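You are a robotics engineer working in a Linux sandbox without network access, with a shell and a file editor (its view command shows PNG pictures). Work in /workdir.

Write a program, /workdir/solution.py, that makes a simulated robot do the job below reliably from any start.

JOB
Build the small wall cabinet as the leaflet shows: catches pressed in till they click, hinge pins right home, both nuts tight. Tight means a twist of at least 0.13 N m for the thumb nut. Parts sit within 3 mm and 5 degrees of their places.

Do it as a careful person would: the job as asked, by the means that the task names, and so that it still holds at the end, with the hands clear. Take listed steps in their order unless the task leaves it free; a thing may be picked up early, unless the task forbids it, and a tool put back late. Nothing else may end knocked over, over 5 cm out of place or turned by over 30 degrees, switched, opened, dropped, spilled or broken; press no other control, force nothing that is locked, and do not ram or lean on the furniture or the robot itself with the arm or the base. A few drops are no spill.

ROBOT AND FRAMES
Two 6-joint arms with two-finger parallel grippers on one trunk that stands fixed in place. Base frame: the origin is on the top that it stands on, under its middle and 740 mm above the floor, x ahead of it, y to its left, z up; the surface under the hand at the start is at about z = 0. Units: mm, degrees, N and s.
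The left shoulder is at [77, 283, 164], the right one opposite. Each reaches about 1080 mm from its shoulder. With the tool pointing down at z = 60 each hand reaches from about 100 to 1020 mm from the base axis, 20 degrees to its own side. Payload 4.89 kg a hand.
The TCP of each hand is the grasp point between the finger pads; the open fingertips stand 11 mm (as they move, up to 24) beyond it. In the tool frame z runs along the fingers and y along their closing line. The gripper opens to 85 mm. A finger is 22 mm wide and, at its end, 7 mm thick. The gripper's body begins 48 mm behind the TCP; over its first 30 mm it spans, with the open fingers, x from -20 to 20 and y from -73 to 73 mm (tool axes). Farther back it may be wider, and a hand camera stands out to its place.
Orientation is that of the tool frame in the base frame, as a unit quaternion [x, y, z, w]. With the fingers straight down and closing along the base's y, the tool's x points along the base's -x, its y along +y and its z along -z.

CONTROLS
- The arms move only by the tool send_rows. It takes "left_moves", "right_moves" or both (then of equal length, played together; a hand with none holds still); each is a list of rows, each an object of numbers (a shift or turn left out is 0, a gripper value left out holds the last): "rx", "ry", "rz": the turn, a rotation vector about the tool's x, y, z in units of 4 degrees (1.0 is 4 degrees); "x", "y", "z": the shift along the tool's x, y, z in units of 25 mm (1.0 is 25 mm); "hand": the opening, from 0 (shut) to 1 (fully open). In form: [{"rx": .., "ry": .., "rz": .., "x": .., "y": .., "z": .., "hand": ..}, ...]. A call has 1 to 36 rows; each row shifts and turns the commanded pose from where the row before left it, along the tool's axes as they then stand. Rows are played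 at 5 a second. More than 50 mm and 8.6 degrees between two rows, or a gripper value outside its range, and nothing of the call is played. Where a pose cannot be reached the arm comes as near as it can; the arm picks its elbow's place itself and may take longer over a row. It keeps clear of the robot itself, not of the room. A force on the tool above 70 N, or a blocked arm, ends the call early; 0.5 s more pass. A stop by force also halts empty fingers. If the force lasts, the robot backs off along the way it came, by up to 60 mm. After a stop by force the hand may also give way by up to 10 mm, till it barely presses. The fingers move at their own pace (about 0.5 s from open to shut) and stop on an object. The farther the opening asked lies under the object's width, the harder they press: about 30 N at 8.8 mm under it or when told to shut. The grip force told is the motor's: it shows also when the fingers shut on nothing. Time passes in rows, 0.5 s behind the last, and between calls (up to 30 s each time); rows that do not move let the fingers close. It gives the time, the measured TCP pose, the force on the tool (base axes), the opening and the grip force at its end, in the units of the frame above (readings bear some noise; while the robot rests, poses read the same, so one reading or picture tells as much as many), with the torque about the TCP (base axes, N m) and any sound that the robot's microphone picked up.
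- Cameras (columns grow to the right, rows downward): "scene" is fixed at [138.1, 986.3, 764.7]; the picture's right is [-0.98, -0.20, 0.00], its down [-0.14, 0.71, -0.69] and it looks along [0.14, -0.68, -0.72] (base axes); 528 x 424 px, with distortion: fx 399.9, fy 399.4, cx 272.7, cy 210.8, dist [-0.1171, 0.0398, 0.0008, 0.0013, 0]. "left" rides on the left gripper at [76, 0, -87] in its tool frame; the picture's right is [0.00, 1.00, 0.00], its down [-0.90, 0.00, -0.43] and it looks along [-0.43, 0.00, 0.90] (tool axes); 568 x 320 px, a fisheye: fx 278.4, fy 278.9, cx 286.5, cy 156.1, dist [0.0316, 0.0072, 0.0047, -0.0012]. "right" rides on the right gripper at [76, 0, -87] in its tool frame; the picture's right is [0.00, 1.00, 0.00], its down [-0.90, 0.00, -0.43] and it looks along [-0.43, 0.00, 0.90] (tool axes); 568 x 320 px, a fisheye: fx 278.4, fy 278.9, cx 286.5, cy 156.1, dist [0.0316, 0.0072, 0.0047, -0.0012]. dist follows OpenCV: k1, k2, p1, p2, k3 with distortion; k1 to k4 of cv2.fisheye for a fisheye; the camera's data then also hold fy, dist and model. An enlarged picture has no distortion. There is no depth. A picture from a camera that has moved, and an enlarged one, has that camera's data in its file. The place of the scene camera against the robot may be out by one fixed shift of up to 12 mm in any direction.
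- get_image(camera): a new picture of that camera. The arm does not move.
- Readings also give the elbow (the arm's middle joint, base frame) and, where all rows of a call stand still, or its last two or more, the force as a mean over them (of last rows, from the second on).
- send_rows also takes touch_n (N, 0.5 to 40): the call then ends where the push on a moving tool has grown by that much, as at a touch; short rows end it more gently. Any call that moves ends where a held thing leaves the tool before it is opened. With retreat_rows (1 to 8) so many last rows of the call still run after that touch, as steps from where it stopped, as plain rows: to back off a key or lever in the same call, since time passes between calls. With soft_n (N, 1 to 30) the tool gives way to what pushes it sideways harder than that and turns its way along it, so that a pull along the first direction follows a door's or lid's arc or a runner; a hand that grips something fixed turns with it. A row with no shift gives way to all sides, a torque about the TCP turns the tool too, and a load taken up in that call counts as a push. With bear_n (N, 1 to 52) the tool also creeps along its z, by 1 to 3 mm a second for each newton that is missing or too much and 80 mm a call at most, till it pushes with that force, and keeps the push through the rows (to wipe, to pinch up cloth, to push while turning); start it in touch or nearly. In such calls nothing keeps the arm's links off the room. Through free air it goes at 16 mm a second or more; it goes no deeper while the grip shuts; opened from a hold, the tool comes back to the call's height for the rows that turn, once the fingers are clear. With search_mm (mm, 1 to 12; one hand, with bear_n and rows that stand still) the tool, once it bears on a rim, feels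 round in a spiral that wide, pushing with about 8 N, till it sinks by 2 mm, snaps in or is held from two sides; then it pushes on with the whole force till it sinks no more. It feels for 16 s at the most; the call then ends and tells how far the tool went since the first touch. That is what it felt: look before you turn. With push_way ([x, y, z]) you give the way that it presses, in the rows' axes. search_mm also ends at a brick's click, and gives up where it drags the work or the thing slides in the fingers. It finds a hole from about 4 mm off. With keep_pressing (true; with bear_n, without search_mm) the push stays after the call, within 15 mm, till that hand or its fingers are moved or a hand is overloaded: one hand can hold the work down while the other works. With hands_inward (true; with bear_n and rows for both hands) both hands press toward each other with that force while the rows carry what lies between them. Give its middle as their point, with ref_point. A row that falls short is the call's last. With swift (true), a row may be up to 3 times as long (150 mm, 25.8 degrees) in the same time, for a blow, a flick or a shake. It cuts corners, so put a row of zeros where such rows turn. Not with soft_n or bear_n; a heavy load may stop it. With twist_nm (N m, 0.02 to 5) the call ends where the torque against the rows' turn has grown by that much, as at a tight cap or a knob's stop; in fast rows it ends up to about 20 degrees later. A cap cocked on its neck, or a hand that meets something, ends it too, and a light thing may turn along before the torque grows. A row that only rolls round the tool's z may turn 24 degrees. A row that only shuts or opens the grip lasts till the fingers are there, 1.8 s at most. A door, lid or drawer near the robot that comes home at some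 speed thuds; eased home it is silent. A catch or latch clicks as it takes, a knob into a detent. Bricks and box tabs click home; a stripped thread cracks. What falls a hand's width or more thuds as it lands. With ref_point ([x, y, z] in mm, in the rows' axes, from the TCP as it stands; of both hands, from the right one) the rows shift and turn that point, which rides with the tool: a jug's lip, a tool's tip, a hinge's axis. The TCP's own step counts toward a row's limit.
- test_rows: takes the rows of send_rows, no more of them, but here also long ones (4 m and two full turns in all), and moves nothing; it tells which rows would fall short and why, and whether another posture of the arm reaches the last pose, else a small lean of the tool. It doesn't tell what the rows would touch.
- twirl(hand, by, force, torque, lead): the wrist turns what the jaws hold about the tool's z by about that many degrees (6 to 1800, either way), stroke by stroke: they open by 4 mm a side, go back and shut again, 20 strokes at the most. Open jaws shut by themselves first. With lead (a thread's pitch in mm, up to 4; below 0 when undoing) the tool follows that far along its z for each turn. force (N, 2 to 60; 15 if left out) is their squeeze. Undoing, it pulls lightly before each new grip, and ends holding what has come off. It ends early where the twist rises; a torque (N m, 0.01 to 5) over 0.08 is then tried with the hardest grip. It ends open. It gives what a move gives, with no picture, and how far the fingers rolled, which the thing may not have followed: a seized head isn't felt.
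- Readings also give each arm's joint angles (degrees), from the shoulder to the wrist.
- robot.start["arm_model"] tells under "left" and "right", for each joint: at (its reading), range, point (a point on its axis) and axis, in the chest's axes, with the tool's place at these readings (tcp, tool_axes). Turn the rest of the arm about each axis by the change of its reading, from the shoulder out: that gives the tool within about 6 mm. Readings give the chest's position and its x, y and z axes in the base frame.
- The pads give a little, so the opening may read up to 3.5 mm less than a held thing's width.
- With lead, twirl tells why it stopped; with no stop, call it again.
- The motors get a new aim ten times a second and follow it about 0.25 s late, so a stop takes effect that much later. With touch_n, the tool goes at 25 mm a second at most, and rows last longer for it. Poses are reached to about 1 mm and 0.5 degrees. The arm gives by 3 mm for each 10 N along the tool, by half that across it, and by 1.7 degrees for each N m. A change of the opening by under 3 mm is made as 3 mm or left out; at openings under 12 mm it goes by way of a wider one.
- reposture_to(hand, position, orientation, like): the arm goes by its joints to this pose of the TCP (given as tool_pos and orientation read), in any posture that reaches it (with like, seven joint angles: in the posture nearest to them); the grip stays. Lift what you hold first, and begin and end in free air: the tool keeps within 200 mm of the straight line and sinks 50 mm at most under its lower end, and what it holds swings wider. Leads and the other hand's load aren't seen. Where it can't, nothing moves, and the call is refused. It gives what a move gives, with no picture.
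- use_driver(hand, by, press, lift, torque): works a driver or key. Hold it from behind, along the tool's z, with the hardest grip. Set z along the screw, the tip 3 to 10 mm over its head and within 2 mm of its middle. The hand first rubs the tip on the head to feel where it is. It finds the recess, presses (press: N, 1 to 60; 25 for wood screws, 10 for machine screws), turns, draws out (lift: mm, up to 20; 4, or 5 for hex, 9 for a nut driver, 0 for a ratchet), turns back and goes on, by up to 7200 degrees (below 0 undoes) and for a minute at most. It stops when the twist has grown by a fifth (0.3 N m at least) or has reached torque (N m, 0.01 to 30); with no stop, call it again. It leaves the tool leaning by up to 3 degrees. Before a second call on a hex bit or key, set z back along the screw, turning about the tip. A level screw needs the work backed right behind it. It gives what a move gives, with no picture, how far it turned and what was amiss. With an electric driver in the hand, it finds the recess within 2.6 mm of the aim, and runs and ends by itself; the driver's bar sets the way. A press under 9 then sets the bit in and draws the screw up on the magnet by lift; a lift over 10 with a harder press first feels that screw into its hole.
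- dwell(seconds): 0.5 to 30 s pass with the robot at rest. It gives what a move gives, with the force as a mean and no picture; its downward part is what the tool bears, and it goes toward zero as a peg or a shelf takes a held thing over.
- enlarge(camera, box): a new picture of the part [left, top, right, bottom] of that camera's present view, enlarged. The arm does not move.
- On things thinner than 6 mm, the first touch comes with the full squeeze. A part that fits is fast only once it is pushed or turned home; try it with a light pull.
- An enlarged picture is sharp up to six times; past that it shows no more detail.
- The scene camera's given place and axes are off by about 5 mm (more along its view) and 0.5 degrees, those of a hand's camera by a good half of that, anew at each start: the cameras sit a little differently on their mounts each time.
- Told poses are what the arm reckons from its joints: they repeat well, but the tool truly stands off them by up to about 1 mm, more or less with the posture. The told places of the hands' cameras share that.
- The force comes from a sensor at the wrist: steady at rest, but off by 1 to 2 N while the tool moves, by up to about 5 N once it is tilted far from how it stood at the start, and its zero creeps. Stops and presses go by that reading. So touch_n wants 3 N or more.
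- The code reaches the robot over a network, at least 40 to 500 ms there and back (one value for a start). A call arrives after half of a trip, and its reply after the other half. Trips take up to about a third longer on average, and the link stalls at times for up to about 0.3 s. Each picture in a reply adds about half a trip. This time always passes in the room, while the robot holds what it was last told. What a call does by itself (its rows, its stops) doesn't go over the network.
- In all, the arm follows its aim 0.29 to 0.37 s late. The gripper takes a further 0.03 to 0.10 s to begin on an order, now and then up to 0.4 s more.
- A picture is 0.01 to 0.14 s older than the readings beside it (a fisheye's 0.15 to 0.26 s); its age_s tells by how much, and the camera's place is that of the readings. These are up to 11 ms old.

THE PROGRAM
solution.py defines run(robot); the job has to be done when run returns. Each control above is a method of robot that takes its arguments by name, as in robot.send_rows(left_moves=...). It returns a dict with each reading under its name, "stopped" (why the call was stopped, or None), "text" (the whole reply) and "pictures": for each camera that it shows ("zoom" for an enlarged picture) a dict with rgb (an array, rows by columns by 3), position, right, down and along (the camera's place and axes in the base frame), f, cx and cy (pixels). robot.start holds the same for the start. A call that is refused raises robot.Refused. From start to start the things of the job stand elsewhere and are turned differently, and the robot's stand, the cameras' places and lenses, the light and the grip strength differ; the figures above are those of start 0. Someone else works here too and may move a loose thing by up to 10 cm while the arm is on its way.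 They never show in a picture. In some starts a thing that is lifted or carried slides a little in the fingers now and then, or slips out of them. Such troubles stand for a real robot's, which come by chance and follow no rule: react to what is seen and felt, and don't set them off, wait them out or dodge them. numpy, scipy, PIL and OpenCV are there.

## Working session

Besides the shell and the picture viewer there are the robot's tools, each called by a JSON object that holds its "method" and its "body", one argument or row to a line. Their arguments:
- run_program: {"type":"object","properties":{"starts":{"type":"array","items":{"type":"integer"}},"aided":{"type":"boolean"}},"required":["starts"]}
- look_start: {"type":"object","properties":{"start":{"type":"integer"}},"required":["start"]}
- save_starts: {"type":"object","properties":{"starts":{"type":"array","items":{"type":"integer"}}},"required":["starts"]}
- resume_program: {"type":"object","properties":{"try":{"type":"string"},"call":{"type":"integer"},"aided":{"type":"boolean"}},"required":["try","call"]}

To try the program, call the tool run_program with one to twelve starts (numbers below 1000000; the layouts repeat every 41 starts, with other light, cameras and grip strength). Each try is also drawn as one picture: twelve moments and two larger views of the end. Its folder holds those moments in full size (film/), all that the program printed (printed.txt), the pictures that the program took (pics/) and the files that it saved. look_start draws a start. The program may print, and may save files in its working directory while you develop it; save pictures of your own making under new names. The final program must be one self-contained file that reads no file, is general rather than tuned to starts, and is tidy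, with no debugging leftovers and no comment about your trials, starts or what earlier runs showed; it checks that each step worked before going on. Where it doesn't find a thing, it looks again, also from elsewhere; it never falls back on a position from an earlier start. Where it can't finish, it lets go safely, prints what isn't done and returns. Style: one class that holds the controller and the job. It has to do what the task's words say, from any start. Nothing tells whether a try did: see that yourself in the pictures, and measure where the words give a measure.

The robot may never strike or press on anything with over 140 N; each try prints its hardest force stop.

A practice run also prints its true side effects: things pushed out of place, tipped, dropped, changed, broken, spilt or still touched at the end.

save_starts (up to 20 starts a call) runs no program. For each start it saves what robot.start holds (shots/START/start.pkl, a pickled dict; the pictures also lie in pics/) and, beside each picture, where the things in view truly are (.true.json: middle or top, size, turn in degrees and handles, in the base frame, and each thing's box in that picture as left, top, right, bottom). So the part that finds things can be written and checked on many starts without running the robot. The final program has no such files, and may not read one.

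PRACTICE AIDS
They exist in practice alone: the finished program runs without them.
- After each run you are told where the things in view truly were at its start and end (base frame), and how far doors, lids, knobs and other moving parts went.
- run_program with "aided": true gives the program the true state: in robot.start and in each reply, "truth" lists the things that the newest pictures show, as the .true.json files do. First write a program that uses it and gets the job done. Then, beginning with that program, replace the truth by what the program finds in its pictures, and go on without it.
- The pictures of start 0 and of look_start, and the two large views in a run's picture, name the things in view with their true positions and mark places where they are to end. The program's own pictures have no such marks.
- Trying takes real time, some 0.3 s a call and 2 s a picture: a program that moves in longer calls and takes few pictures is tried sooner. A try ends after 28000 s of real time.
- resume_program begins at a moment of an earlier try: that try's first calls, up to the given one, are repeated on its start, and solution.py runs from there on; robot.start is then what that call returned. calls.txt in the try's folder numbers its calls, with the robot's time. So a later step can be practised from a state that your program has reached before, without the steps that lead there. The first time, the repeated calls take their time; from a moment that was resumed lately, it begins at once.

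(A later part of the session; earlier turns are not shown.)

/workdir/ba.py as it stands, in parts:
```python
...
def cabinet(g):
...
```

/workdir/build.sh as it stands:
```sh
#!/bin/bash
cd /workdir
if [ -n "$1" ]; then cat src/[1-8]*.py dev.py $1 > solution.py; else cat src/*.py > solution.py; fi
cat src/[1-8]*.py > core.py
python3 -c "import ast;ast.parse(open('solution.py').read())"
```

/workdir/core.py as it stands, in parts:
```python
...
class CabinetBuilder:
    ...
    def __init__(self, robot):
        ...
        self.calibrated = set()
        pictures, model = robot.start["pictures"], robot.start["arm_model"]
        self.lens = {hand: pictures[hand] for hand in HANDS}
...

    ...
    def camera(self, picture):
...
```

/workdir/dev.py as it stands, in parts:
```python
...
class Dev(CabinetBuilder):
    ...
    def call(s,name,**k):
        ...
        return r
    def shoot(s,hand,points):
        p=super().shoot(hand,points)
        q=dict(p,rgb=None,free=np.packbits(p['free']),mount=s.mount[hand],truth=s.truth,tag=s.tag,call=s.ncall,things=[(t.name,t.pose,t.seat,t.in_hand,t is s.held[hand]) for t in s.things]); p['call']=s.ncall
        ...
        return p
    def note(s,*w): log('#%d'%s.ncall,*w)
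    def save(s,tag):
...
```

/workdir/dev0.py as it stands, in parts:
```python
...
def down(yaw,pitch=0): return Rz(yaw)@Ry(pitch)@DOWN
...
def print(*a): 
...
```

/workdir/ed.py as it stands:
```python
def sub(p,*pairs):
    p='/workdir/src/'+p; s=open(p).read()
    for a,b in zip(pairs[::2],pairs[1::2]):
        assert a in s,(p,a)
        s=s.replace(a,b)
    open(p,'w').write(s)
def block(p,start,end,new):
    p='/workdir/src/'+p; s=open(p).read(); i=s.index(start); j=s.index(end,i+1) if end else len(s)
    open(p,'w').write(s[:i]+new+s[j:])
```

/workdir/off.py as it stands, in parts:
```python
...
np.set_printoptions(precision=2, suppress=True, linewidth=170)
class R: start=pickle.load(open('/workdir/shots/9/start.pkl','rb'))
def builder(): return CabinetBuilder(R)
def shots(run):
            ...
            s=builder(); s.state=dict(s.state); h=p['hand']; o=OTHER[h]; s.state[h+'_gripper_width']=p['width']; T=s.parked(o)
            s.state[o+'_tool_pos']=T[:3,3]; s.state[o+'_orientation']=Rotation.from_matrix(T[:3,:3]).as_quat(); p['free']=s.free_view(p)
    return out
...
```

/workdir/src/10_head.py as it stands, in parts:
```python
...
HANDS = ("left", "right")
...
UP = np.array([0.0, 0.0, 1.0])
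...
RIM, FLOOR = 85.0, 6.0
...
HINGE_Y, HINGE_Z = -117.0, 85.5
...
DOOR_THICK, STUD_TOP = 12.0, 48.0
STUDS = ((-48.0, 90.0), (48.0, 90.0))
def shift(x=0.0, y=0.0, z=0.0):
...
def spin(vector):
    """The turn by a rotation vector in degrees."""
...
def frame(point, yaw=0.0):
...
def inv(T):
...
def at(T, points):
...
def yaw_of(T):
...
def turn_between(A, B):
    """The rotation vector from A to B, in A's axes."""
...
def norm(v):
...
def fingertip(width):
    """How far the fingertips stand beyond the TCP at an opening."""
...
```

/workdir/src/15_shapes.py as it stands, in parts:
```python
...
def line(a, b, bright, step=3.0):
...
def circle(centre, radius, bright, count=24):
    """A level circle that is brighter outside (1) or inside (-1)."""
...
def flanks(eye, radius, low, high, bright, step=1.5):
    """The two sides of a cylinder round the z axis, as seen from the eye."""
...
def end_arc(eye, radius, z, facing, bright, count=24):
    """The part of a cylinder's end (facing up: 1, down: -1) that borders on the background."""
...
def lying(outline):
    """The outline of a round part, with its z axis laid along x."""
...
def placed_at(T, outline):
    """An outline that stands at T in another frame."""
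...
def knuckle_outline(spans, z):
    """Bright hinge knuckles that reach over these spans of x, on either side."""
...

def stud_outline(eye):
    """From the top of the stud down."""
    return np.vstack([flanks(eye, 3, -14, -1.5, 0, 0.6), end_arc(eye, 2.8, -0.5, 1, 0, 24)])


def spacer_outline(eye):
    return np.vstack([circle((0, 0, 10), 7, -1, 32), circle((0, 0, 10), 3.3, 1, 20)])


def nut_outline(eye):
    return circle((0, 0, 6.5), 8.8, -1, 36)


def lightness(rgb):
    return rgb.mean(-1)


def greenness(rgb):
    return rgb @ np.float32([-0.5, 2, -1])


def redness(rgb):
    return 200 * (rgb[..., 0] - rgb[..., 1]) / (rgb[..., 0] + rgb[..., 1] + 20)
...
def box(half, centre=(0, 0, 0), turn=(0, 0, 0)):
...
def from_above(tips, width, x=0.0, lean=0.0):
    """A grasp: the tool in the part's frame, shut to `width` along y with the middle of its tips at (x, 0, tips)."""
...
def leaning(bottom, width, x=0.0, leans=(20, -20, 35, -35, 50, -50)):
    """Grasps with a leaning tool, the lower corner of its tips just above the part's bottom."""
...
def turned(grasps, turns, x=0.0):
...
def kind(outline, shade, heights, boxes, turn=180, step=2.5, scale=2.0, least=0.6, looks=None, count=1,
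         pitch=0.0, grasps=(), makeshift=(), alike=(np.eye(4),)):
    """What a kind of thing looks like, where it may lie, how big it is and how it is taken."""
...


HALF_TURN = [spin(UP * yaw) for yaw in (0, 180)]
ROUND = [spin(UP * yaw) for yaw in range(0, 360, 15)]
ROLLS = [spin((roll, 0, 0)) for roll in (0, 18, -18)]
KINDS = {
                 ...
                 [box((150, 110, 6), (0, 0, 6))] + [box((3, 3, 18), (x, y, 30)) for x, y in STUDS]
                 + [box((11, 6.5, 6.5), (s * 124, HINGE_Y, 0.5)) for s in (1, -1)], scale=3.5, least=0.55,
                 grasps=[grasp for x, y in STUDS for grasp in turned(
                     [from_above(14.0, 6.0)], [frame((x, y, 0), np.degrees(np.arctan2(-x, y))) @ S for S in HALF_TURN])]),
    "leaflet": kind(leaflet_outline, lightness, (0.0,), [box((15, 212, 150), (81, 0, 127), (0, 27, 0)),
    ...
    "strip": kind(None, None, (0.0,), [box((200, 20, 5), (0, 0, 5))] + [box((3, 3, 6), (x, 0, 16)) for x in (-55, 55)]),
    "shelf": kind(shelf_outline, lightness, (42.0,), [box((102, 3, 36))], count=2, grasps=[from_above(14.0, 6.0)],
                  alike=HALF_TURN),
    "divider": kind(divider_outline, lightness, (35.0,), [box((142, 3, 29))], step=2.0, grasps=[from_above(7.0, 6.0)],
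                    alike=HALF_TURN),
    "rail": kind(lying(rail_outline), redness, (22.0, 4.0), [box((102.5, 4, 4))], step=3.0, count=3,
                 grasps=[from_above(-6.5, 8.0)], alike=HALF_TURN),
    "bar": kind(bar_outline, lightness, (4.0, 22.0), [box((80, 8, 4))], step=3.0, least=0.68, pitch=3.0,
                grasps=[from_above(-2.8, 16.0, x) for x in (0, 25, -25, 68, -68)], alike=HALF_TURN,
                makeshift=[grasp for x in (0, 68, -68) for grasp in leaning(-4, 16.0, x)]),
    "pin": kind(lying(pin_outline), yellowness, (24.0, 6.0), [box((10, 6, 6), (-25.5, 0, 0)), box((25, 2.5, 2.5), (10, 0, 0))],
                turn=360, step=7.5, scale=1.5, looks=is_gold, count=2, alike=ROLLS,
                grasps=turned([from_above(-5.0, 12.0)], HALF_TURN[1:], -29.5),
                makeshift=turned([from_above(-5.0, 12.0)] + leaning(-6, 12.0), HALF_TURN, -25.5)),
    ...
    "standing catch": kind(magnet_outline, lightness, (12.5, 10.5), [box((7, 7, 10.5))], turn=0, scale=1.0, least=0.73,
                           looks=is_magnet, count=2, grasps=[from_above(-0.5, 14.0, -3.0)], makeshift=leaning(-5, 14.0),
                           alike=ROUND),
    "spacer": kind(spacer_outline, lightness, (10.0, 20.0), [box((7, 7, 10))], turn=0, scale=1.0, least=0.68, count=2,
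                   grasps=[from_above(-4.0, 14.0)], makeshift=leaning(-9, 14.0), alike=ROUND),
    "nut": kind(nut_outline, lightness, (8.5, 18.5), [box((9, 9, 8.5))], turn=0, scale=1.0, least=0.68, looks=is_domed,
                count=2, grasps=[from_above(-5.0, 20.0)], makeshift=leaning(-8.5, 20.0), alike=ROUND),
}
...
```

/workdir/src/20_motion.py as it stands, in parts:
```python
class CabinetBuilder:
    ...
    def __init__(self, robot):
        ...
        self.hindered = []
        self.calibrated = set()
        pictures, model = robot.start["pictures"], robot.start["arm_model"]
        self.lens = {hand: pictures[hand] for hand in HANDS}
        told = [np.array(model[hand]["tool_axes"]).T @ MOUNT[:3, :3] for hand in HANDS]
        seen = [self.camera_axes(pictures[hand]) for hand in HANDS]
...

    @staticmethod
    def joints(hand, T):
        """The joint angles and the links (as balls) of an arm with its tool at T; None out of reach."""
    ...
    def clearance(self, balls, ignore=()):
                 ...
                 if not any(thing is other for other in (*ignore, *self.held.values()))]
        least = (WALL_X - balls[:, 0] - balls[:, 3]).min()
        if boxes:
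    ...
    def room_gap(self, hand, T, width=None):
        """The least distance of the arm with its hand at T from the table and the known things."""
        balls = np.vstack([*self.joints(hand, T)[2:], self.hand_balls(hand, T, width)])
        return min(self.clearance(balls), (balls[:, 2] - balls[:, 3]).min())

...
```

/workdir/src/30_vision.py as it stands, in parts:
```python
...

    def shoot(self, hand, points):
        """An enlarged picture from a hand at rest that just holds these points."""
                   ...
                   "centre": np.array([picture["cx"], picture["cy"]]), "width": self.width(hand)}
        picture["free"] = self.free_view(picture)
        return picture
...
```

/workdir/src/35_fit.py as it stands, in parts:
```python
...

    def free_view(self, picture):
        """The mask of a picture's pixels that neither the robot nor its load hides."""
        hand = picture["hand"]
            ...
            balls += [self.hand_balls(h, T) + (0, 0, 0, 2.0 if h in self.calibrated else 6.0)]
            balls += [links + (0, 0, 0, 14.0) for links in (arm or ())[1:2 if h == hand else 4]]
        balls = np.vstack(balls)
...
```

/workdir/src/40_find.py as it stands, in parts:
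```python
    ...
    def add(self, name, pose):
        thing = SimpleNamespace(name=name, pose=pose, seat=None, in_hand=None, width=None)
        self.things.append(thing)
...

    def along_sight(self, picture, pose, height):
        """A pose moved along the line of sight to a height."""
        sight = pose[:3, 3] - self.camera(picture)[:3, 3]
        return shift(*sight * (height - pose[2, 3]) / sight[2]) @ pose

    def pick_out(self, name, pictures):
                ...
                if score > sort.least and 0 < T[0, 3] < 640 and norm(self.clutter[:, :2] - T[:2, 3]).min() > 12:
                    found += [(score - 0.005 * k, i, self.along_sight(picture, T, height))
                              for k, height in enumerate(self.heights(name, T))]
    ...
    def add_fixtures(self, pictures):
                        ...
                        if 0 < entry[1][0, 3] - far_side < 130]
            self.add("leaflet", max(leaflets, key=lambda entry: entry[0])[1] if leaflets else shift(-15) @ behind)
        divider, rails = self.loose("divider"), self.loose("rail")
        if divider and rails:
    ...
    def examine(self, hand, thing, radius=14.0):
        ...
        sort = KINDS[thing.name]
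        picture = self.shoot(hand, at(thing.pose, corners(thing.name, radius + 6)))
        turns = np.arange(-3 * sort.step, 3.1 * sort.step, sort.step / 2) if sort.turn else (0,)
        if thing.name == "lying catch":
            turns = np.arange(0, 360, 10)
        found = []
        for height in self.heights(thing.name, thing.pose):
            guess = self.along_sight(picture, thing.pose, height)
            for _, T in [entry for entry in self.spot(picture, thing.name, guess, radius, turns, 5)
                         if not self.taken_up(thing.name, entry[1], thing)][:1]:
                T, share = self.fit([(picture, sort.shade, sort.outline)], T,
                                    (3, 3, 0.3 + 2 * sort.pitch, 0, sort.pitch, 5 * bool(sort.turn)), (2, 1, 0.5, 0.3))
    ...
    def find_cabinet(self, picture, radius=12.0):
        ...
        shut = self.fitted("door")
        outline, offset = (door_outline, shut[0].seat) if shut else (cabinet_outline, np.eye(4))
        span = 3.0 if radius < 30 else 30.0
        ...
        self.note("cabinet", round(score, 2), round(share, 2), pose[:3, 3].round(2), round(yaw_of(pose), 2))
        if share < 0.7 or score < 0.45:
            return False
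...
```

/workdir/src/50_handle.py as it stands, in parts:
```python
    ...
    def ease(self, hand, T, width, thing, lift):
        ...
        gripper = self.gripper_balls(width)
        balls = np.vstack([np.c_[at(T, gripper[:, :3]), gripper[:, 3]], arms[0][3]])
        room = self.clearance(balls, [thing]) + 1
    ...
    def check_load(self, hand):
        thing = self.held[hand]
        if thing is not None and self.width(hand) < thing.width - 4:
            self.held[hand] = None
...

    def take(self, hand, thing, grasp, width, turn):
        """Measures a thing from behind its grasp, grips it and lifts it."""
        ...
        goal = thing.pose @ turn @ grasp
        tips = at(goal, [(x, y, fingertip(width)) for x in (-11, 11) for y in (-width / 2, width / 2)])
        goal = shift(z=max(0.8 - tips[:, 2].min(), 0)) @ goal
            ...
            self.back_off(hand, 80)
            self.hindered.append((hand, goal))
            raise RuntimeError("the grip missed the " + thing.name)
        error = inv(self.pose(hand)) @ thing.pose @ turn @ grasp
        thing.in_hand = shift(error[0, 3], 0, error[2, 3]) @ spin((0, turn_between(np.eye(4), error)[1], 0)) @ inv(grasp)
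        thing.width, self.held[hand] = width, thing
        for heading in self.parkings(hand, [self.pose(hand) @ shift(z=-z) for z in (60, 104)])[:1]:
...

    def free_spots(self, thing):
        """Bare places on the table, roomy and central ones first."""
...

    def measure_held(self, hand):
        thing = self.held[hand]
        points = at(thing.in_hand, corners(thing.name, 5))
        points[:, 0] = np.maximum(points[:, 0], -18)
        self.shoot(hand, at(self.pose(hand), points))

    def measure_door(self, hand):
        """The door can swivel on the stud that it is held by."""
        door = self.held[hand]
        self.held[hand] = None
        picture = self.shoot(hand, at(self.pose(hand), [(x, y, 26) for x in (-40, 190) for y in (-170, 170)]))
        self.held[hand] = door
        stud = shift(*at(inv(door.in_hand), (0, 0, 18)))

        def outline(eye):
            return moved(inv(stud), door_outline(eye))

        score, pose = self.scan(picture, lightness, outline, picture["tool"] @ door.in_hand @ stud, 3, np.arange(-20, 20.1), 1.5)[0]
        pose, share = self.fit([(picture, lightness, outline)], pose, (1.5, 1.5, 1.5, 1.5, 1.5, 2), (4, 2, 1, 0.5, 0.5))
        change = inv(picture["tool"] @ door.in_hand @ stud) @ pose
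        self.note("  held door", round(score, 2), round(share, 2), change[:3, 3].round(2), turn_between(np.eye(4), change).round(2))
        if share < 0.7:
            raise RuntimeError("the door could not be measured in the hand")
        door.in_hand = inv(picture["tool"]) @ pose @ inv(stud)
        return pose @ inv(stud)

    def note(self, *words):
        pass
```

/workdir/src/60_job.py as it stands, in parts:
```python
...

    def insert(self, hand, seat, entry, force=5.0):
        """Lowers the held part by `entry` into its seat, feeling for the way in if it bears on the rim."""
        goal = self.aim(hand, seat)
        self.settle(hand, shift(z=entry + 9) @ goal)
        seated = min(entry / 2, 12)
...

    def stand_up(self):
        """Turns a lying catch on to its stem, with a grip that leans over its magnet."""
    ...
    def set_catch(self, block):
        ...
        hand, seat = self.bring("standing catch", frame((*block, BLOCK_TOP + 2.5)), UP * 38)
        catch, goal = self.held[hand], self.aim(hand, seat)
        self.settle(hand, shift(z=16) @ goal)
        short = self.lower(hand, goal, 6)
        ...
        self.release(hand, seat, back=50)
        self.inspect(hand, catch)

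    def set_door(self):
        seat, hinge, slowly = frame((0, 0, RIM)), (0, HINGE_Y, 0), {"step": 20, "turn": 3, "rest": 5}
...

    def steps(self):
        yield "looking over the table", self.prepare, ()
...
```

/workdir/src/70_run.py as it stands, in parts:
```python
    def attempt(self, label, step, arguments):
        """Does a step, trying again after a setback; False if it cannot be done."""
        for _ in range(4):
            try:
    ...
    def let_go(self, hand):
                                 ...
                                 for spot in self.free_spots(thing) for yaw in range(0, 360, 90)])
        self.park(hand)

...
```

```bash
cd /workdir && cat > /tmp/e2.py <<'EOF'
from ed import *
sub('15_shapes.py',
'''def stud_outline(eye):
    """From the top of the stud down."""
    return np.vstack([flanks(eye, 3, -14, -1.5, 0, 0.6), end_arc(eye, 2.8, -0.5, 1, 0, 24)])
''','''def stud_outline(eye):
    return flanks(eye, 2.9, DOOR_THICK + 4, STUD_TOP - 2, 1, 1.0)


def gripped_board(length, top):
    """The top edge of a board on both sides of the fingers, against any ground."""
    return lambda eye: np.vstack([line((a * 16, b * 3, top), (a * (length - 1), b * 3, top), (0, 0, 0), 2.0)
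                                  for a in (1, -1) for b in (1, -1)]
                                 + [line((a * length, -2.4, top), (a * length, 2.4, top), (0, 0, 0), 0.3) for a in (1, -1)])


def gripped_spacer(eye):
    return np.vstack([circle((0, 0, 10), 7, 0, 32), circle((0, 0, 10), 3.3, 0, 20), end_arc(eye, 6.95, -10, -1, 0, 48)])


def gripped_nut(eye):
    return end_arc(eye, 9.8, -8.5, -1, 0, 64)


def gripped_catch(eye):
    return circle((0, 0, 9.5), 7, 0, 48)
''',
'pitch=0.0, grasps=(), makeshift=(), alike=(np.eye(4),)):','pitch=0.0, grasps=(), makeshift=(), alike=(np.eye(4),), fine=None, gripped=None):',
'scale=3.5, least=0.55,\n','scale=3.5, least=0.55,\n                 fine=face_outline,\n',
'''grasps=[from_above(14.0, 6.0)],
                  alike=HALF_TURN),''','''grasps=[from_above(14.0, 6.0)],
                  alike=HALF_TURN, gripped=gripped_board(102, 36)),''',
'''grasps=[from_above(7.0, 6.0)],
                    alike=HALF_TURN),''','''grasps=[from_above(7.0, 6.0)],
                    alike=HALF_TURN, gripped=gripped_board(142, 29)),''',
'''pitch=3.0,
''','''pitch=3.0,
                gripped=bar_outline,
''',
'''looks=is_gold, count=2, alike=ROLLS,
                grasps=turned([from_above(-5.0, 12.0)], HALF_TURN[1:], -29.5),''','''looks=is_gold, count=2, alike=ROLLS, gripped=lying(pin_outline),
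                grasps=turned([from_above(-4.0, 12.0)], HALF_TURN[1:], -29.0),''',
'for roll in (0, 18, -18)]','for roll in (0, 18, -18, 33, -33)]',
'''makeshift=leaning(-5, 14.0),
                           alike=ROUND),''','''makeshift=leaning(-5, 14.0),
                           alike=ROUND, gripped=gripped_catch),''',
'makeshift=leaning(-9, 14.0), alike=ROUND),','makeshift=leaning(-9, 14.0), alike=ROUND, gripped=gripped_spacer),',
'makeshift=leaning(-8.5, 20.0), alike=ROUND),','makeshift=leaning(-8.5, 20.0), alike=ROUND, gripped=gripped_nut),',
'box((10, 6, 6), (-25.5, 0, 0))','box((9.6, 6, 6), (-25.1, 0, 0))')
sub('20_motion.py',
'''        self.calibrated = set()
''','''        self.calibrated = set()
        arms = np.vstack([self.arm_balls(hand, self.pose(hand)) for hand in HANDS])
        self.wall = max((arms[:, 0] + arms[:, 3]).max() + 14, 700)
''',
'least = (WALL_X - balls','least = (self.wall - balls',
'''    @staticmethod
    def gap(a, b):''','''    def links(self, hand, T, margin):
        """The forearm and the wrist as balls, with a margin round them."""
        arm = self.joints(hand, T)
        return np.zeros((0, 4)) if arm is None else np.vstack(arm[2:]) + (0, 0, 0, margin)

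    def arm_balls(self, hand, T, width=None):
        return np.vstack([self.links(hand, T, 10), self.hand_balls(hand, T, width)])

    @staticmethod
    def gap(a, b):''',
'''        balls = np.vstack([*self.joints(hand, T)[2:], self.hand_balls(hand, T, width)])
''','''        balls = self.arm_balls(hand, T, width)
''')
sub('30_vision.py','def shoot(self, hand, points):','def shoot(self, hand, points, near=False):','self.free_view(picture)','self.free_view(picture, near)')
sub('35_fit.py','''def free_view(self, picture):
        """The mask of a picture's pixels that neither the robot nor its load hides."""''','''def free_view(self, picture, near):
        """The mask of a picture's pixels that neither the robot nor its load hides; near things only the hands hide."""''',
'for links in (arm or ())[1:2 if h == hand else 4]]','for links in (arm or ())[1:2 if h == hand else 4] if not near]')
sub('40_find.py','in_hand=None, width=None)','in_hand=None, width=None, sought=False)',
'''            self.add("leaflet", max(leaflets, key=lambda entry: entry[0])[1] if leaflets else shift(-15) @ behind)
''','''            leaflet = self.add("leaflet", max(leaflets, key=lambda entry: entry[0])[1] if leaflets else shift(-15) @ behind)
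            self.wall = max(self.wall, leaflet.pose[0, 3] + 185)
''',
'''corners(thing.name, radius + 6)))
        turns = np.arange(-3 * sort.step, 3.1 * sort.step, sort.step / 2) if sort.turn else (0,)
        if thing.name == "lying catch":
            turns = np.arange(0, 360, 10)
''','''corners(thing.name, radius + 6)), radius < 30)
        turns = np.arange(-3 * sort.step, 3.1 * sort.step, sort.step / 2) if sort.turn else (0,)
        if sort.turn and (sort.step > 15 or radius > 30):
            turns = np.arange(0, sort.turn, min(sort.step, 10))
''',
'''T, share = self.fit([(picture, sort.shade, sort.outline)], T,''','''T, share = self.fit([(picture, sort.shade, sort.fine or sort.outline)], T,''',
'(door_outline, shut[0].seat)','(face_outline, shut[0].seat)','share < 0.7 or score < 0.45','share < 0.7 or score < 0.35')
sub('50_handle.py','''gripper[:, 3]], arms[0][3]])''','''gripper[:, 3]], self.links(hand, T, 20)])''')
block('50_handle.py','    def take(self','        tips = at(goal','''    def confirm(self, hand, thing):
        """Measures a thing from close by, and looks round for it if it is not there."""
        if self.examine(hand, thing):
            return
        self.mistaken.append((thing.name, thing.pose[:2, 3]))
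        if thing.sought or not (self.go(hand, shift(z=110) @ self.pose(hand)) and self.examine(hand, thing, 120)):
            self.forget(*self.loose(*PARTS))
        thing.sought = True
        raise RuntimeError("the " + thing.name + " was not where it had been seen")

    def take(self, hand, thing, grasp, width, turn):
        """Measures a thing from behind its grasp, grips it and lifts it."""
        planned = thing.pose @ turn @ grasp
        self.confirm(hand, thing)
        goal = thing.pose @ turn @ grasp
        if norm((goal - planned)[:3, 3]) > 2 and self.ease(hand, goal, width + 14, thing, 100) < 0:
            raise RuntimeError("the " + thing.name + " has to be taken in another way")
''')
sub('50_handle.py','''            self.hindered.append((hand, goal))
''','''            self.confirm(hand, thing)
            self.hindered.append((hand, goal))
''','thing.width, self.held[hand] = width, thing','thing.width, thing.sought, self.held[hand] = width, False, thing')
block('50_handle.py','    def measure_held(self','    def note(','''    def measure_held(self, hand):
        """Follows a thing that has slid in the fingers."""
        thing = self.held[hand]
        sort = KINDS[thing.name]
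        if sort.gripped is None:
            return
        points = at(thing.in_hand, corners(thing.name, 5))
        points[:, 0] = np.maximum(points[:, 0], -18)
        picture = self.shoot(hand, at(self.pose(hand), points))
        centre = shift(z=fingertip(thing.width) - 8)

        def outline(eye):
            edges = placed_at(inv(centre) @ thing.in_hand, sort.gripped)(eye)
            x, y = edges[:, 0], np.abs(edges[:, 1])
            return edges[(x > 13) | (x > -13) & (y < 4.5) & (thing.width > 11)]

        spread = (2, 0.5, 4, 0, 2, 0.5) if sort.turn else (0, 0.5, 4, 0, 0, 0)
        fits = [self.fit([(picture, sort.shade, outline)], picture["tool"] @ centre @ shift(z=slid), spread,
                         (2.5, 1.2, 0.7, 0.4), hidden=False) for slid in (0, 4, 8)]
        pose, share = max(fits, key=lambda fit: fit[1] - 0.02 * norm((fit[0] - picture["tool"] @ centre)[:3, 3]))
        change = inv(picture["tool"] @ centre) @ pose
        self.note("  held", thing.name, round(share, 2), change[:3, 3].round(1), turn_between(np.eye(4), change)[1:].round(1))
        if share > 0.75 and (norm(change[:3, 3]) > 2 or norm(turn_between(np.eye(4), change)) > 2):
            change[1, 3] = 0
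            thing.in_hand = centre @ change @ inv(centre) @ thing.in_hand

    def measure_door(self, hand):
        """The door swivels, sags and slides on the stud that it is held by. Gives its pose."""
        door, self.held[hand] = self.held[hand], None
        picture = self.shoot(hand, at(self.pose(hand), [(x, y, 26) for x in (-40, 190) for y in (-170, 170)]))
        self.held[hand] = door
        stud = shift(*at(inv(door.in_hand), (0, 0, 18)))
        known = picture["tool"] @ door.in_hand @ stud
        views = [(picture, lightness, placed_at(inv(stud), face_outline)),
                 (picture, lightness, placed_at(inv(stud) @ shift(-stud[0, 3], STUDS[0][1]), stud_outline))]
        fits = []
        for slid in (0, 5, 10):
            _, pose = self.scan(picture, lightness, placed_at(inv(stud), door_outline), known @ shift(z=-slid), 0.1,
                                np.arange(-20, 20.1), 1.5)[0]
            fits.append(self.fit(views, pose, (0.3, 0.3, 0.5, 0.6, 0.6, 2), (3, 1.5, 0.7, 0.4)))
            if fits[-1][1] > 0.85:
                break
        pose, share = max(fits, key=lambda fit: fit[1])
        change = inv(known) @ pose
        self.note("  held door", round(share, 2), change[:3, 3].round(2), turn_between(np.eye(4), change).round(2))
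        if share < 0.65:
            raise RuntimeError("the door could not be measured in the hand")
        change[:2, 3] = 0
        door.in_hand = door.in_hand @ stud @ change @ inv(stud)
        return self.pose(hand) @ door.in_hand

''')
block('60_job.py','    def insert(self','    def stand_up','''    def insert(self, hand, seat, entry):
        """Lowers the held part by `entry` into its seat, feeling for the way in if it bears on the rim."""
        goal = self.aim(hand, seat)
        self.settle(hand, shift(z=entry + 9) @ goal)
        seated = min(entry / 2, 12)
        short = self.lower(hand, goal, 5)
        self.note("  short", round(short, 2))
        for _ in range(2):
            if short > seated:
                self.feel_in(hand)
                short = self.lower(hand, goal, 7)
                self.note("  short", round(short, 2), at(inv(goal), self.pose(hand)[:3, 3]).round(2))
        if 2 < short <= seated:
            self.note("  pressed", round(self.lower(hand, goal, 14), 2))
        if short > seated:
            self.slide(hand, UP * (entry + 25 - short), step=15)
            raise RuntimeError("the " + self.held[hand].name + " did not go in")

    def set_in(self, name, seat, entry):
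        """Puts a board or a rail into its grooves, or a spacer or the bar on the studs."""
        hand, seat = self.bring(name, seat, UP * (entry + 22))
        self.insert(hand, seat, entry)
        self.release(hand, seat, back=entry + 50)

''')
sub('60_job.py','''        catch, goal = self.held[hand], self.aim(hand, seat)
''','''        goal = self.aim(hand, seat)
''','''        self.inspect(hand, catch)
''','')
block('60_job.py','    def set_door(self','    def steps(self','''    def mesh_knuckles(self, hand, seat, sway):
        """Levels the held door and lowers it, swaying on its stud, till its knuckles drop between the cabinet's."""
        for _ in range(4):
            pose = self.measure_door(hand)
            self.move(hand, shift(z=24) @ self.aim(hand, seat), step=5, turn=1, rest=4)
            if norm(turn_between(pose, self.cabinet.pose)) < 1:
                break
        goal = self.aim(hand, seat)
        self.settle(hand, shift(z=20) @ goal)
        start = shift(z=-20) @ self.pose(hand)
        hanging = self.torque(hand)
        sways = [shift(z=15.5 - 0.9 * i) @ start @ spin(UP * sway * (-1) ** i) for i in range(7)]
        self.move(hand, *sways, shift(z=9.5) @ start, shift(z=7) @ start, step=3, turn=0.61, rest=4)
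        relief = (self.torque(hand) - hanging) @ self.cabinet.pose[:3, 0]
        self.note("  relief", round(relief, 2), self.force(hand), hanging)
        if abs(relief) < 0.18:
            short = self.lower(hand, goal, 5, 3, 2.5)
            self.note("  short", round(short, 2), self.force(hand), self.torque(hand))
            if short < 3.5:
                return True
        self.slide(hand, UP * (goal[2, 3] + 24 - self.pose(hand)[2, 3]), step=4, rest=4)
        return False

    def set_door(self):
        seat, slowly = frame((0, 0, RIM)), {"step": 20, "turn": 3, "rest": 5}
        hand = self.fetch("door", [self.cabinet.pose @ seat])
        door = self.held[hand]
        self.measure_door(hand)
        for aside in (130, 90, 60):
            if self.go(hand, shift(*self.cabinet.pose[:3, :3] @ (0, -aside, 100)) @ self.aim(hand, seat), **slowly):
                picture = self.shoot(hand, at(self.cabinet.pose, [(x, y, RIM) for x in (-170, 170) for y in (0, 130)]))
                if not (self.find_cabinet(picture) or self.find_cabinet(picture, 120)):
                    self.note("cabinet unseen")
                break
        if not self.go(hand, shift(z=30) @ self.aim(hand, seat), [self.aim(hand, seat)], **slowly):
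            raise RuntimeError("no way to the cabinet with the door")
        if not any(self.mesh_knuckles(hand, seat, sway) for sway in (1.5, 2.4)):
            raise RuntimeError("the door's knuckles did not go between the cabinet's")
        self.release(hand, seat, 20, 100)
        picture = self.look_for_cabinet(hand)
        pose, share = self.fit([(picture, lightness, face_outline)], door.pose, (3, 3, 5, 2, 2, 1), (3, 1.5, 0.7, 0.4))
        hinges = self.scan(picture, lightness, knuckle_outline(((98, 112), (136, 150)), HINGE_Z), self.cabinet.pose, 3, (0,), 0.7)
        self.note("  lies", round(share, 2), (pose - door.pose)[:3, 3].round(1), turn_between(door.pose, pose).round(1),
                  round(hinges[0][0], 2), (inv(self.cabinet.pose) @ hinges[0][1])[:2, 3].round(1))

    def push_pin(self, hand, seat, side):
        """Pushes the held pin in from outside. A pin that misses or is home takes the loose cabinet along."""
        out = side * self.cabinet.pose[:3, 0]
        self.settle(hand, shift(*out * 55) @ self.aim(hand, seat), out * 3)
        for push in (12, 14, 40, 40, 40):
            out, start = side * self.cabinet.pose[:3, 0], self.pose(hand)
            before = (start - self.aim(hand, seat))[:3, 3] @ out
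            self.slide(hand, -out * min(push, before + 3), step=3, touch_n=12, rest=3)
            if not self.glance(hand):
                self.note("  no glance")
            left = (self.pose(hand) - self.aim(hand, seat))[:3, 3] @ out
            self.note("  pin", round(left, 2), at(inv(self.aim(hand, seat)), self.pose(hand)[:3, 3]).round(2), self.force(hand))
            if left < 1.5:
                return True
            if push < 20 and before - left < push - 4:
                break
        self.slide(hand, out * (58 - left), step=5, rest=2)
        self.glance(hand)
        return False

    def set_pin(self, side):
        seat = frame((side * 134.5, HINGE_Y, HINGE_Z), 90 + 90 * side)
        hand, seat = self.bring("pin", seat, np.array([side * 56.0, 0, 22]))
        if not any(self.push_pin(hand, shift(z=higher) @ seat, side) for higher in (0, 2.2, -2.2, 4.4)):
            self.back_off(hand, 40)
            self.set_aside(hand)
            raise RuntimeError("the pin did not go home")
        pin = self.held[hand]
        self.release(hand, seat, back=50)
        self.shoot(hand, at(pin.pose, corners("pin", 12)))

    def start_thread(self, hand, goal, feel):
        """Sets the held nut on its stud and turns it back and on; True if a light pull then finds it held."""
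        self.settle(hand, shift(z=15) @ goal)
        free = self.force(hand)[2]
        short = self.lower(hand, goal, 3.5, step=2.5)
        if feel:
            self.feel_in(hand)
        self.note("  short", round(short, 2), at(inv(goal), self.pose(hand)[:3, 3]).round(2))
        if self.pose(hand)[2, 3] - goal[2, 3] > 2:
            self.send(hand, [{"rz": -4.0}] * 6 + [{"rz": 3.0}] * 16 + [{}] * 2, bear_n=4)
            self.slide(hand, UP * 4.5, step=2, rest=4)
            pull = free - self.force(hand)[2]
            self.note("  pull", round(pull, 2), at(inv(goal), self.pose(hand)[:3, 3]).round(2))
            if pull > 1.2:
                self.slide(hand, UP * -3.0, step=2, rest=2)
                return True
        self.slide(hand, UP * (goal[2, 3] + 18 - self.pose(hand)[2, 3]), step=5)
        self.move(hand, shift(z=28) @ goal, rest=3)
        return False

    def set_nut(self, stud):
        hand, seat = self.bring("nut", frame((*stud, RIM + 48.5)), UP * 28)
        nut = self.held[hand]
        for feel in (False, True):
            goal = self.aim(hand, seat)
            if self.start_thread(hand, goal, feel):
                break
            self.glance(hand)
        else:
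            raise RuntimeError("the nut did not take the thread")
        self.held[hand], tight = None, False
        for _ in range(4):
            if not tight:
                reply = self.call("twirl", hand=hand, by=1200, force=15, torque=0.17, lead=1.0)
                tight = "rose to the torque" in reply["text"] and self.pose(hand)[2, 3] < goal[2, 3] + 3
        self.held[hand] = nut
        self.note("  end", tight, at(inv(goal), self.pose(hand)[:3, 3]).round(2))
        self.release(hand, seat, back=50)

''')
sub('50_handle.py','''    def free_spots(self''','''    def set_aside(self, hand):
        """Lays a small thing on the table, or a large one back where it was."""
        thing = self.held[hand]
        small = np.ptp(corners(thing.name), axis=0).max() < 100
        spots = [frame(spot + UP * min(KINDS[thing.name].heights), yaw) for spot in self.free_spots(thing)[:3]
                 for yaw in range(0, 360, 45)]
        self.put_down(hand, spots if small and spots else [thing.pose])

    def free_spots(self''')
block('70_run.py','        thing = self.held[hand]\n        if thing is not None:','        self.park(hand)','''        if self.held[hand] is not None:
            self.set_aside(hand)
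''')
sub('70_run.py','range(4)','range(6)')
EOF
PYTHONPATH=. python3 /tmp/e2.py && sed -i 's/def shoot(s,hand,points):/def shoot(s,hand,points,*a):/; s/super().shoot(hand,points)/super().shoot(hand,points,*a)/' dev.py && sed -i 's/s.free_view(p)/s.free_view(p,False)/' off.py && ./build.sh && cat ksim.py | head -70; cat kall.sh
```

```text
"""kinematic stand-in: checks only the planning (reach, ways, relays) on the seen layouts"""
from off import *
import time, io, contextlib
L=pickle.load(open('layouts.pkl','rb'))
class Rb:
    start=R.start
    class Refused(Exception): pass
class K(CabinetBuilder):
    def __init__(s,n):
        super().__init__(Rb); s.state=dict(s.state,stopped=None,text=''); s.out=[]; s.tests=0; s.bad=0; s.rows=0; s.n=n
        rng=np.random.default_rng(n); T=L[n]
        for t in T:
            k=t['name'].split()[-1]; c=np.array(t['centre']); y=t['yaw']
            if k=='cabinet': s.cabinet=s.add(k,frame((*c[:2],0),y)@shift(0,6.75,0))
            elif k=='door': s.add(k,frame((*c[:2],30),y)@shift(0,6.75,0))
            elif k in('shelf','divider','bar'): s.add(k,frame(c,y))
            elif k=='rail': s.add(k,frame(c,y+90))
            elif k in('nut','spacer'): s.add(k,frame((*c[:2],{'nut':8.5,'spacer':10}[k]+10*(c[2]>14))))
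            elif k=='catch': s.add('lying catch',frame(c,y+180)) if c[2]<9 else s.add('standing catch',frame((*c[:2],12.5)))
            elif k=='leaflet': s.add(k,frame((c[0]-81,c[1],0)))
        P=[np.array(t['centre']) for t in T if t['name'].endswith('pin')] or [np.array([215.,333,24]),np.array([215.,11,24])]
        for a,b in (P,P[::-1]): s.add('pin',frame(a,np.degrees(np.arctan2(*(b-a)[1::-1]))))
        if not s.loose('leaflet'): s.add('leaflet',frame((max(at(s.cabinet.pose,corners('cabinet'))[:,0].max()+20,540),s.cabinet.pose[1,3]+20,0)))
        s.add_fixtures([])
        for k in('nut','spacer'):
            while s.missing(k):
                p=np.r_[rng.uniform((70,0),(330,450)),KINDS[k].heights[0]]
                if s.clearance(np.array([[*p,10]]))>15 and norm(p[:2]-(60,420))>100 and norm(p[:2])>120: s.add(k,frame(p))
        pts=np.array([(x,y,0.) for x in range(130,560,25) for y in range(-400,420,25)])
        s.bare_places=np.array([p for p in pts if s.clearance(np.array([[p[0],p[1],25,0]]))>30 and min(norm(p[:2]-(60,420)),norm(p[:2]-(60,-420)))>130])
        s.calibrated={'left','right'}
        for h,p,y in (('left',(260,400,380),-60),('right',(400,-170,300),0)): s.put(h,frame(p,y)@DOWN)
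    def put(s,h,T): s.state[h+'_tool_pos']=T[:3,3].copy(); s.state[h+'_orientation']=Rotation.from_matrix(T[:3,:3]).as_quat()
    def judge(s,h,T,w):
        a=s.joints(h,T)
        if a is None: return 'joint'
        g=s.gripper_balls(w).copy(); g[:3,3]+=12; g[3:6,3]-=10; g[6:15,3]-=8; g[23:32,3]-=8; B=np.vstack([a[3]-(0,0,0,8),np.c_[at(T,g[:,:3]),g[:,3]]])
        if a[0][2]>159 or s.gap(B,a[1])<25: return "the robot's body"
        B=np.vstack([B,a[2],a[1][-8:]])
        if s.gap(B,MAST0)<12: return "the robot's body"
        o=OTHER[h]; O=s.pose(o); b=s.joints(o,O); g=s.gripper_balls(s.width(o))
        if s.gap(B,np.vstack([*b[1:],np.c_[at(O,g[:,:3]),g[:,3]]]))<24: return 'the other arm'
    def call(s,name,**k):
        s.state=dict(s.state,stopped=None,text='heard: snap')
        if name=='twirl': s.state['stopped']='the twist at the wrist rose to the torque asked for'
        if name not in('send_rows','test_rows'): return s.state
        h='left' if 'left_moves' in k else 'right'; T=s.pose(h); w=s.width(h); s.tests+=name=='test_rows'
        for r in k[h+'_moves']:
            T1=T@shift(*[25*r.get(a,0) for a in 'xyz'])@spin([4*r.get('r'+a,0) for a in 'xyz'])
            if 'hand' in r: w=r['hand']*85 or s.want
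            if r and (name=='test_rows' or len(k[h+'_moves'])<8):
                why=s.judge(h,T1,w)
                if why:
                    if name=='test_rows': s.bad+=1; return dict(text='fall short '+why)
                    s.out.append('SHORT(%s)'%why); s.state['text']='out of reach'; break
            T=T1
        if name=='test_rows': return dict(text='every row is in reach')
        s.rows+=len(k[h+'_moves']); s.put(h,T); s.state[h+'_gripper_width']=w; return s.state
    def take(s,hand,thing,grasp,width,turn): s.want=width; return super().take(hand,thing,grasp,width,turn)
    def lower(s,hand,goal,*a,**k): return super().lower(hand,goal,beyond=0)
    want=12.
    def settle(s,hand,goal,*a,**k): s.move(hand,goal)
    def examine(s,*a): return True
    def shoot(s,*a): return None
    def find_cabinet(s,*a): return True
    def measure_held(s,*a): return True
    def inspect(s,*a): return True
    def measure_door(s,hand): return s.pose(hand)@s.held[hand].in_hand
    def survey(s): raise RuntimeError('survey')
    def note(s,*w):
#!/bin/bash
export OMP_NUM_THREADS=1 OPENBLAS_NUM_THREADS=1
python3 ksim.py $(seq 0 2 29) > o1.txt 2>&1 & python3 ksim.py $(seq 1 2 29) > o2.txt 2>&1; wait; sort -n o1.txt o2.txt | cut -c1-${W:-260}
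```

```bash
cd /workdir && cat > /tmp/e3.py <<'EOF'
from ed import *
sub('15_shapes.py','yellowness, (24.0, 6.0),','yellowness, (24.0, 4.8),')
sub('40_find.py','''    def along_sight(self, picture, pose, height):
        """A pose moved along the line of sight to a height."""
        sight = pose[:3, 3] - self.camera(picture)[:3, 3]
        return shift(*sight * (height - pose[2, 3]) / sight[2]) @ pose
''','''    def along_sight(self, picture, name, pose, height):
        """A pose moved along the line of sight to rest at a height. Outside its cradle a pin lies on its head and tip."""
        sight = pose[:3, 3] - self.camera(picture)[:3, 3]
        tilt = 4.45 if name == "pin" and height != KINDS[name].heights[0] else 0
        return frame(pose[:3, 3] + sight * (height - pose[2, 3]) / sight[2], yaw_of(pose)) @ spin((0, tilt, 0))
''','self.along_sight(picture, T, height)','self.along_sight(picture, name, T, height)','self.along_sight(picture, thing.pose, height)','self.along_sight(picture, thing.name, thing.pose, height)')
EOF
PYTHONPATH=. python3 /tmp/e3.py; ./build.sh
python3 - <<'EOF'
s=open('/workdir/ksim.py').read()
s=s.replace("    def inspect(s,*a): return True\n","    def fit(s,v,p,*a,**k): return p,1.\n    def scan(s,pic,sh,o,p,*a): return [(1.,p)]\n    def start_thread(s,h,g,f): s.move(h,g); return True\n")
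s=s.replace("if name=='twirl': s.state['stopped']=","if name=='twirl': s.state['text']=s.state['stopped']=")
s=s.replace("        s.add_fixtures([])\n","        s.add_fixtures([]); s.wall=max(700,s.loose('leaflet')[0].pose[0,3]+185)\n")
open('/workdir/ksim.py','w').write(s)
import pickle
st=pickle.load(open('/workdir/shots/9/start.pkl','rb'))
print([j['range'] for j in st['arm_model']['left']['joints']] if 'joints' in st['arm_model']['left'] else st['arm_model']['left'])
EOF
time W=200 timeout 570 ./kall.sh
```

```text
{'at': [-4.6, 10.25, 0.0, 79.97, 90.24, 89.97, -4.62], 'range': [[-170.0, 170.0], [-95.0, 112.0], [0.0, 0.0], [2.0, 164.0], [-66.0, 273.0], [-170.0, 170.0], [-175.0, 175.0]], 'point': [[60.0, 420.0, 0.0], [71.1, 282.4, 0.0], [71.1, 282.4, 0.0], [135.9, 419.1, 418.3], [526.7, 450.5, 416.8], [536.9, 324.0, 416.8], [636.6, 331.9, 316.8]], 'axis': [[0.0, 0.0, -1.0], [-0.0802, 0.9968, 0.0], [0.0, 0.0, 0.0], [-0.0802, 0.9968, 0.0], [0.0802, -0.9968, 0.0], [0.9968, 0.0802, 0.0004], [-0.0004, 0.0005, 1.0]], 'slides': [False, False, False, False, False, False, False], 'tcp': [636.6, 331.9, 174.8], 'tool_axes': [[-1.0, 0.0003, -0.0004], [0.0003, 1.0, -0.0005], [0.0004, -0.0005, -1.0]]}
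0 OK 11s t0/46 r1634 scL lcL50 scL shL shL diR raL raL raL doL piL piR spR spL baR nuR nuR
1 OK 30s t30/98 r2119 lcR50 scL lcR50 scL shL shL diR raL raL raL doL piL piR spL spR baR nuR nuL35 nuR
2 OK 18s t0/47 r1727 scR lcR20 lcR50 scL shL shL diL raL raL raR doL piL piL18 spL spL baL nuL nuL35 nuL
3 FAIL 11s t0/4 r119 scL !catch 2:no hand can take the lying c!
4 OK 35s t0/59 r2022 lcL50 scL lcR20 lcR50 scL shL shL diR raL raL raL doL piL piL33 spL spL baL nuR nuR20 nuL
5 OK 82s t4/77 r2398 pull-16 lcR lcL50 scL lcR lcL50 scL shL shL diL raL raL raR doL piL18 piR35 piL spR spR baR nuR nuR
6 OK 17s t0/49 r1763 scL lcL50 scL shL shL diR raL raL raR doL piR piL spL spR baL nuR nuR
7 OK 14s t1/49 r1905 lcL50 scL lcR50 scL shL shL diL raL raL raL doL piL piR spL spR baL nuR nuR
8 OK 41s t0/59 r2063 lcL lcR50 scR lcL lcL50 scL shL shR diL raR raR raR doR piR piL spL spL35 spL baR nuR nuL
9 OK 12s t0/49 r1784 scR lcR50 scL shL shL diR raL raL raL doL piL piL33 spR spL baL nuR nuR
10 OK 19s t0/50 r1715 scR lcL50 scL shL shL diR raL raL raL doL piL piL18 spL spR baR nuR nuL20 nuR
11 OK 44s t21/88 r2363 lcR20 lcR lcL50 scR lcR lcR50 scL shR shR diR raL raR raR doL piL piL33 spL spR baR nuL nuL20 nuR
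12 OK 13s t0/45 r1552 scL lcR lcL50 scL shR shR diR raR raR raR doL piL piR spR spR baR nuR nuR
13 OK 116s t58/153 r2378 lcR lcR50 scL lcR lcR50 scL shL shL diL raL raL raL doL piL piR spL spL baL nuL35 nuR nuR
14 OK 22s t4/62 r1996 pull-17 scR lcR lcR50 scL shR shL diL raL raL raL doL piL18 piL39 piR spR spL baL nuR nuR
15 OK 20s t0/55 r1841 lcR50 scL lcR50 scR shL shL diR raL raL raL doL piL piL18 spL spL20 spL baL nuR nuR
16 OK 12s t0/45 r1640 scR lcR50 scL shR shR diR raR raR raR doR piR piL spR spL baR nuR nuR
17 OK 18s t8/57 r1863 scL lcR35 lcR50 scL shL shL diR raL raL raL doL piL piR spL spR baR nuR nuR
18 OK 22s t3/58 r2047 lcL50 scL lcR20 lcL50 scL shL shL diR raL raL raL doL piL piR spL spR20 SHORT(the other arm) spL baR nuR nuR
19 OK 22s t0/54 r1823 scL lcL50 scL shL shL diR raL raL raR doL piR piL spL spL35 spL baL nuR nuR
20 OK 17s t0/49 r1917 scR lcL lcL50 scL shL shL diR raL raL raL doL piL piR spL spR baR nuL nuR
21 OK 19s t0/53 r1731 lcL50 scL lcR50 scL shR shR diR raR raR raR doL piL piL18 spL spL baR nuR nuR20 nuR
22 OK 66s t48/108 r1726 lcL50 scL lcL50 scL shL shL diL raL raL raL doL piL piL33 spL spL35 spL baR nuR nuR
23 OK 20s t5/52 r1722 lcL50 scL lcL20 lcR50 scR shR shR diR raR raR raR doL piR piL spR spR baR nuR nuR
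24 OK 16s t0/49 r1754 lcR50 scR lcL lcR50 scL shR shR diR raR raR raR doR piR piL spL spL baR nuL nuL
25 OK 14s t0/49 r1773 scL lcL50 scL shL shL diR raL raL raL doL piL piR spL spL20 spL baL nuR nuR
26 OK 74s t12/78 r2024 scL lcR lcR50 scL shR shR diR raR raR raR doL piR piL spL spL35 spR baR nuR nuR20 nuR
27 OK 13s t0/53 r1994 lcL50 scL lcR lcR50 scL shL shL diR raL raL raL doL piL piR spL spR baL nuR nuR
28 OK 18s t0/53 r1960 lcL50 scL lcR lcR50 scL shL shL diR raL raL raL doL piL piR spL spR baR nuR nuR20 nuR
29 OK 13s t0/51 r1985 pull-15 lcR50 scR lcR lcR50 scR shL shL diL raR raL raL doL piR piR33 spL spL baL nuL nuR
real	7m30.584s
user	14m7.553s
sys	0m0.377s
```

```bash
cd /workdir && cat dbg.py; tail -22 ksim.py; grep -n "pick\|SETBACK" runs/023_start3/log.txt | head -6 | cut -c1-150
```

```text
from ksim import *
n=int(sys.argv[1]); s=K(n)
oc=s.carry; ot=s.travel
def travel(hand,goal,then=(),**o):
    ws=len(list(islice(s.ways(hand,goal,s.width(hand)),4)))
    r=ot(hand,goal,then,**o)
    if r: 
        a=s.joints(hand,goal)
        print('  travel',hand,goal[:3,3].round(),'z',goal[:3,2].round(2),'ways',ws,r,'| q',None if a is None else a[0].round(),'rg %.0f'%s.robot_gap(hand,goal), 'room %.0f'%(s.room_gap(hand,goal) if a else -1),'from q',s.joints(hand,s.pose(hand))[0].round(), 'rg %.0f'%s.robot_gap(hand,s.pose(hand)))
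    return r
s.travel=travel
oa=s.attempt
def attempt(label,step,a):
    print(label); return oa(label,step,a)
s.attempt=attempt
s.run()
    want=12.
    def settle(s,hand,goal,*a,**k): s.move(hand,goal)
    def examine(s,*a): return True
    def shoot(s,*a): return None
    def find_cabinet(s,*a): return True
    def measure_held(s,*a): return True
    def fit(s,v,p,*a,**k): return p,1.
    def scan(s,pic,sh,o,p,*a): return [(1.,p)]
    def start_thread(s,h,g,f): s.move(h,g); return True
    def measure_door(s,hand): return s.pose(hand)@s.held[hand].in_hand
    def survey(s): raise RuntimeError('survey')
    def note(s,*w):
        if w[0]=='pick': s.out.append(''.join(x[0] for x in w[1].split())[:2].ljust(1)+w[1][1]*(' ' not in w[1])+w[2][0].upper()+(str(w[5]) if w[5] else ''))
        if w[0]=='SETBACK': s.out.append('!'+w[1]+':'+str(w[2])[:28]+'!')
        if w[0]=='pull': s.out.append('pull%d'%w[1][0])
MAST0=beads((-10,0,20),(-200,0,800),45,30)
if __name__=='__main__':
    for n in map(int,sys.argv[1:]):
        s=K(n); t0=time.time()
        with contextlib.redirect_stdout(io.StringIO()) as f: s.run()
        import itertools
        print(n,'OK' if 'built' in f.getvalue() else 'FAIL','%.0fs t%d/%d r%d'%(time.time()-t0,s.bad,s.tests,s.rows),*[k for k,_ in itertools.groupby(s.out,lambda x:x if x[0] in '!S' else object()) for k in [next(_)]],flush=True)
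12:#49 pick standing catch left 853 lean 0 at [-3.  0. 24.]
20:#79 pick lying catch left 875 lean 0 at [ 4. -0. 18.]
26:#100 pick lying catch right 793 lean 50 at [18.  0. 18.]
32:#121 pick standing catch left 870 lean 0 at [-3.  0. 24.]
41:#144 pick shelf left 881 lean 0 at [-0.  0. 38.]
49:#166 pick shelf right 888 lean 0 at [-0.  0. 38.]
```

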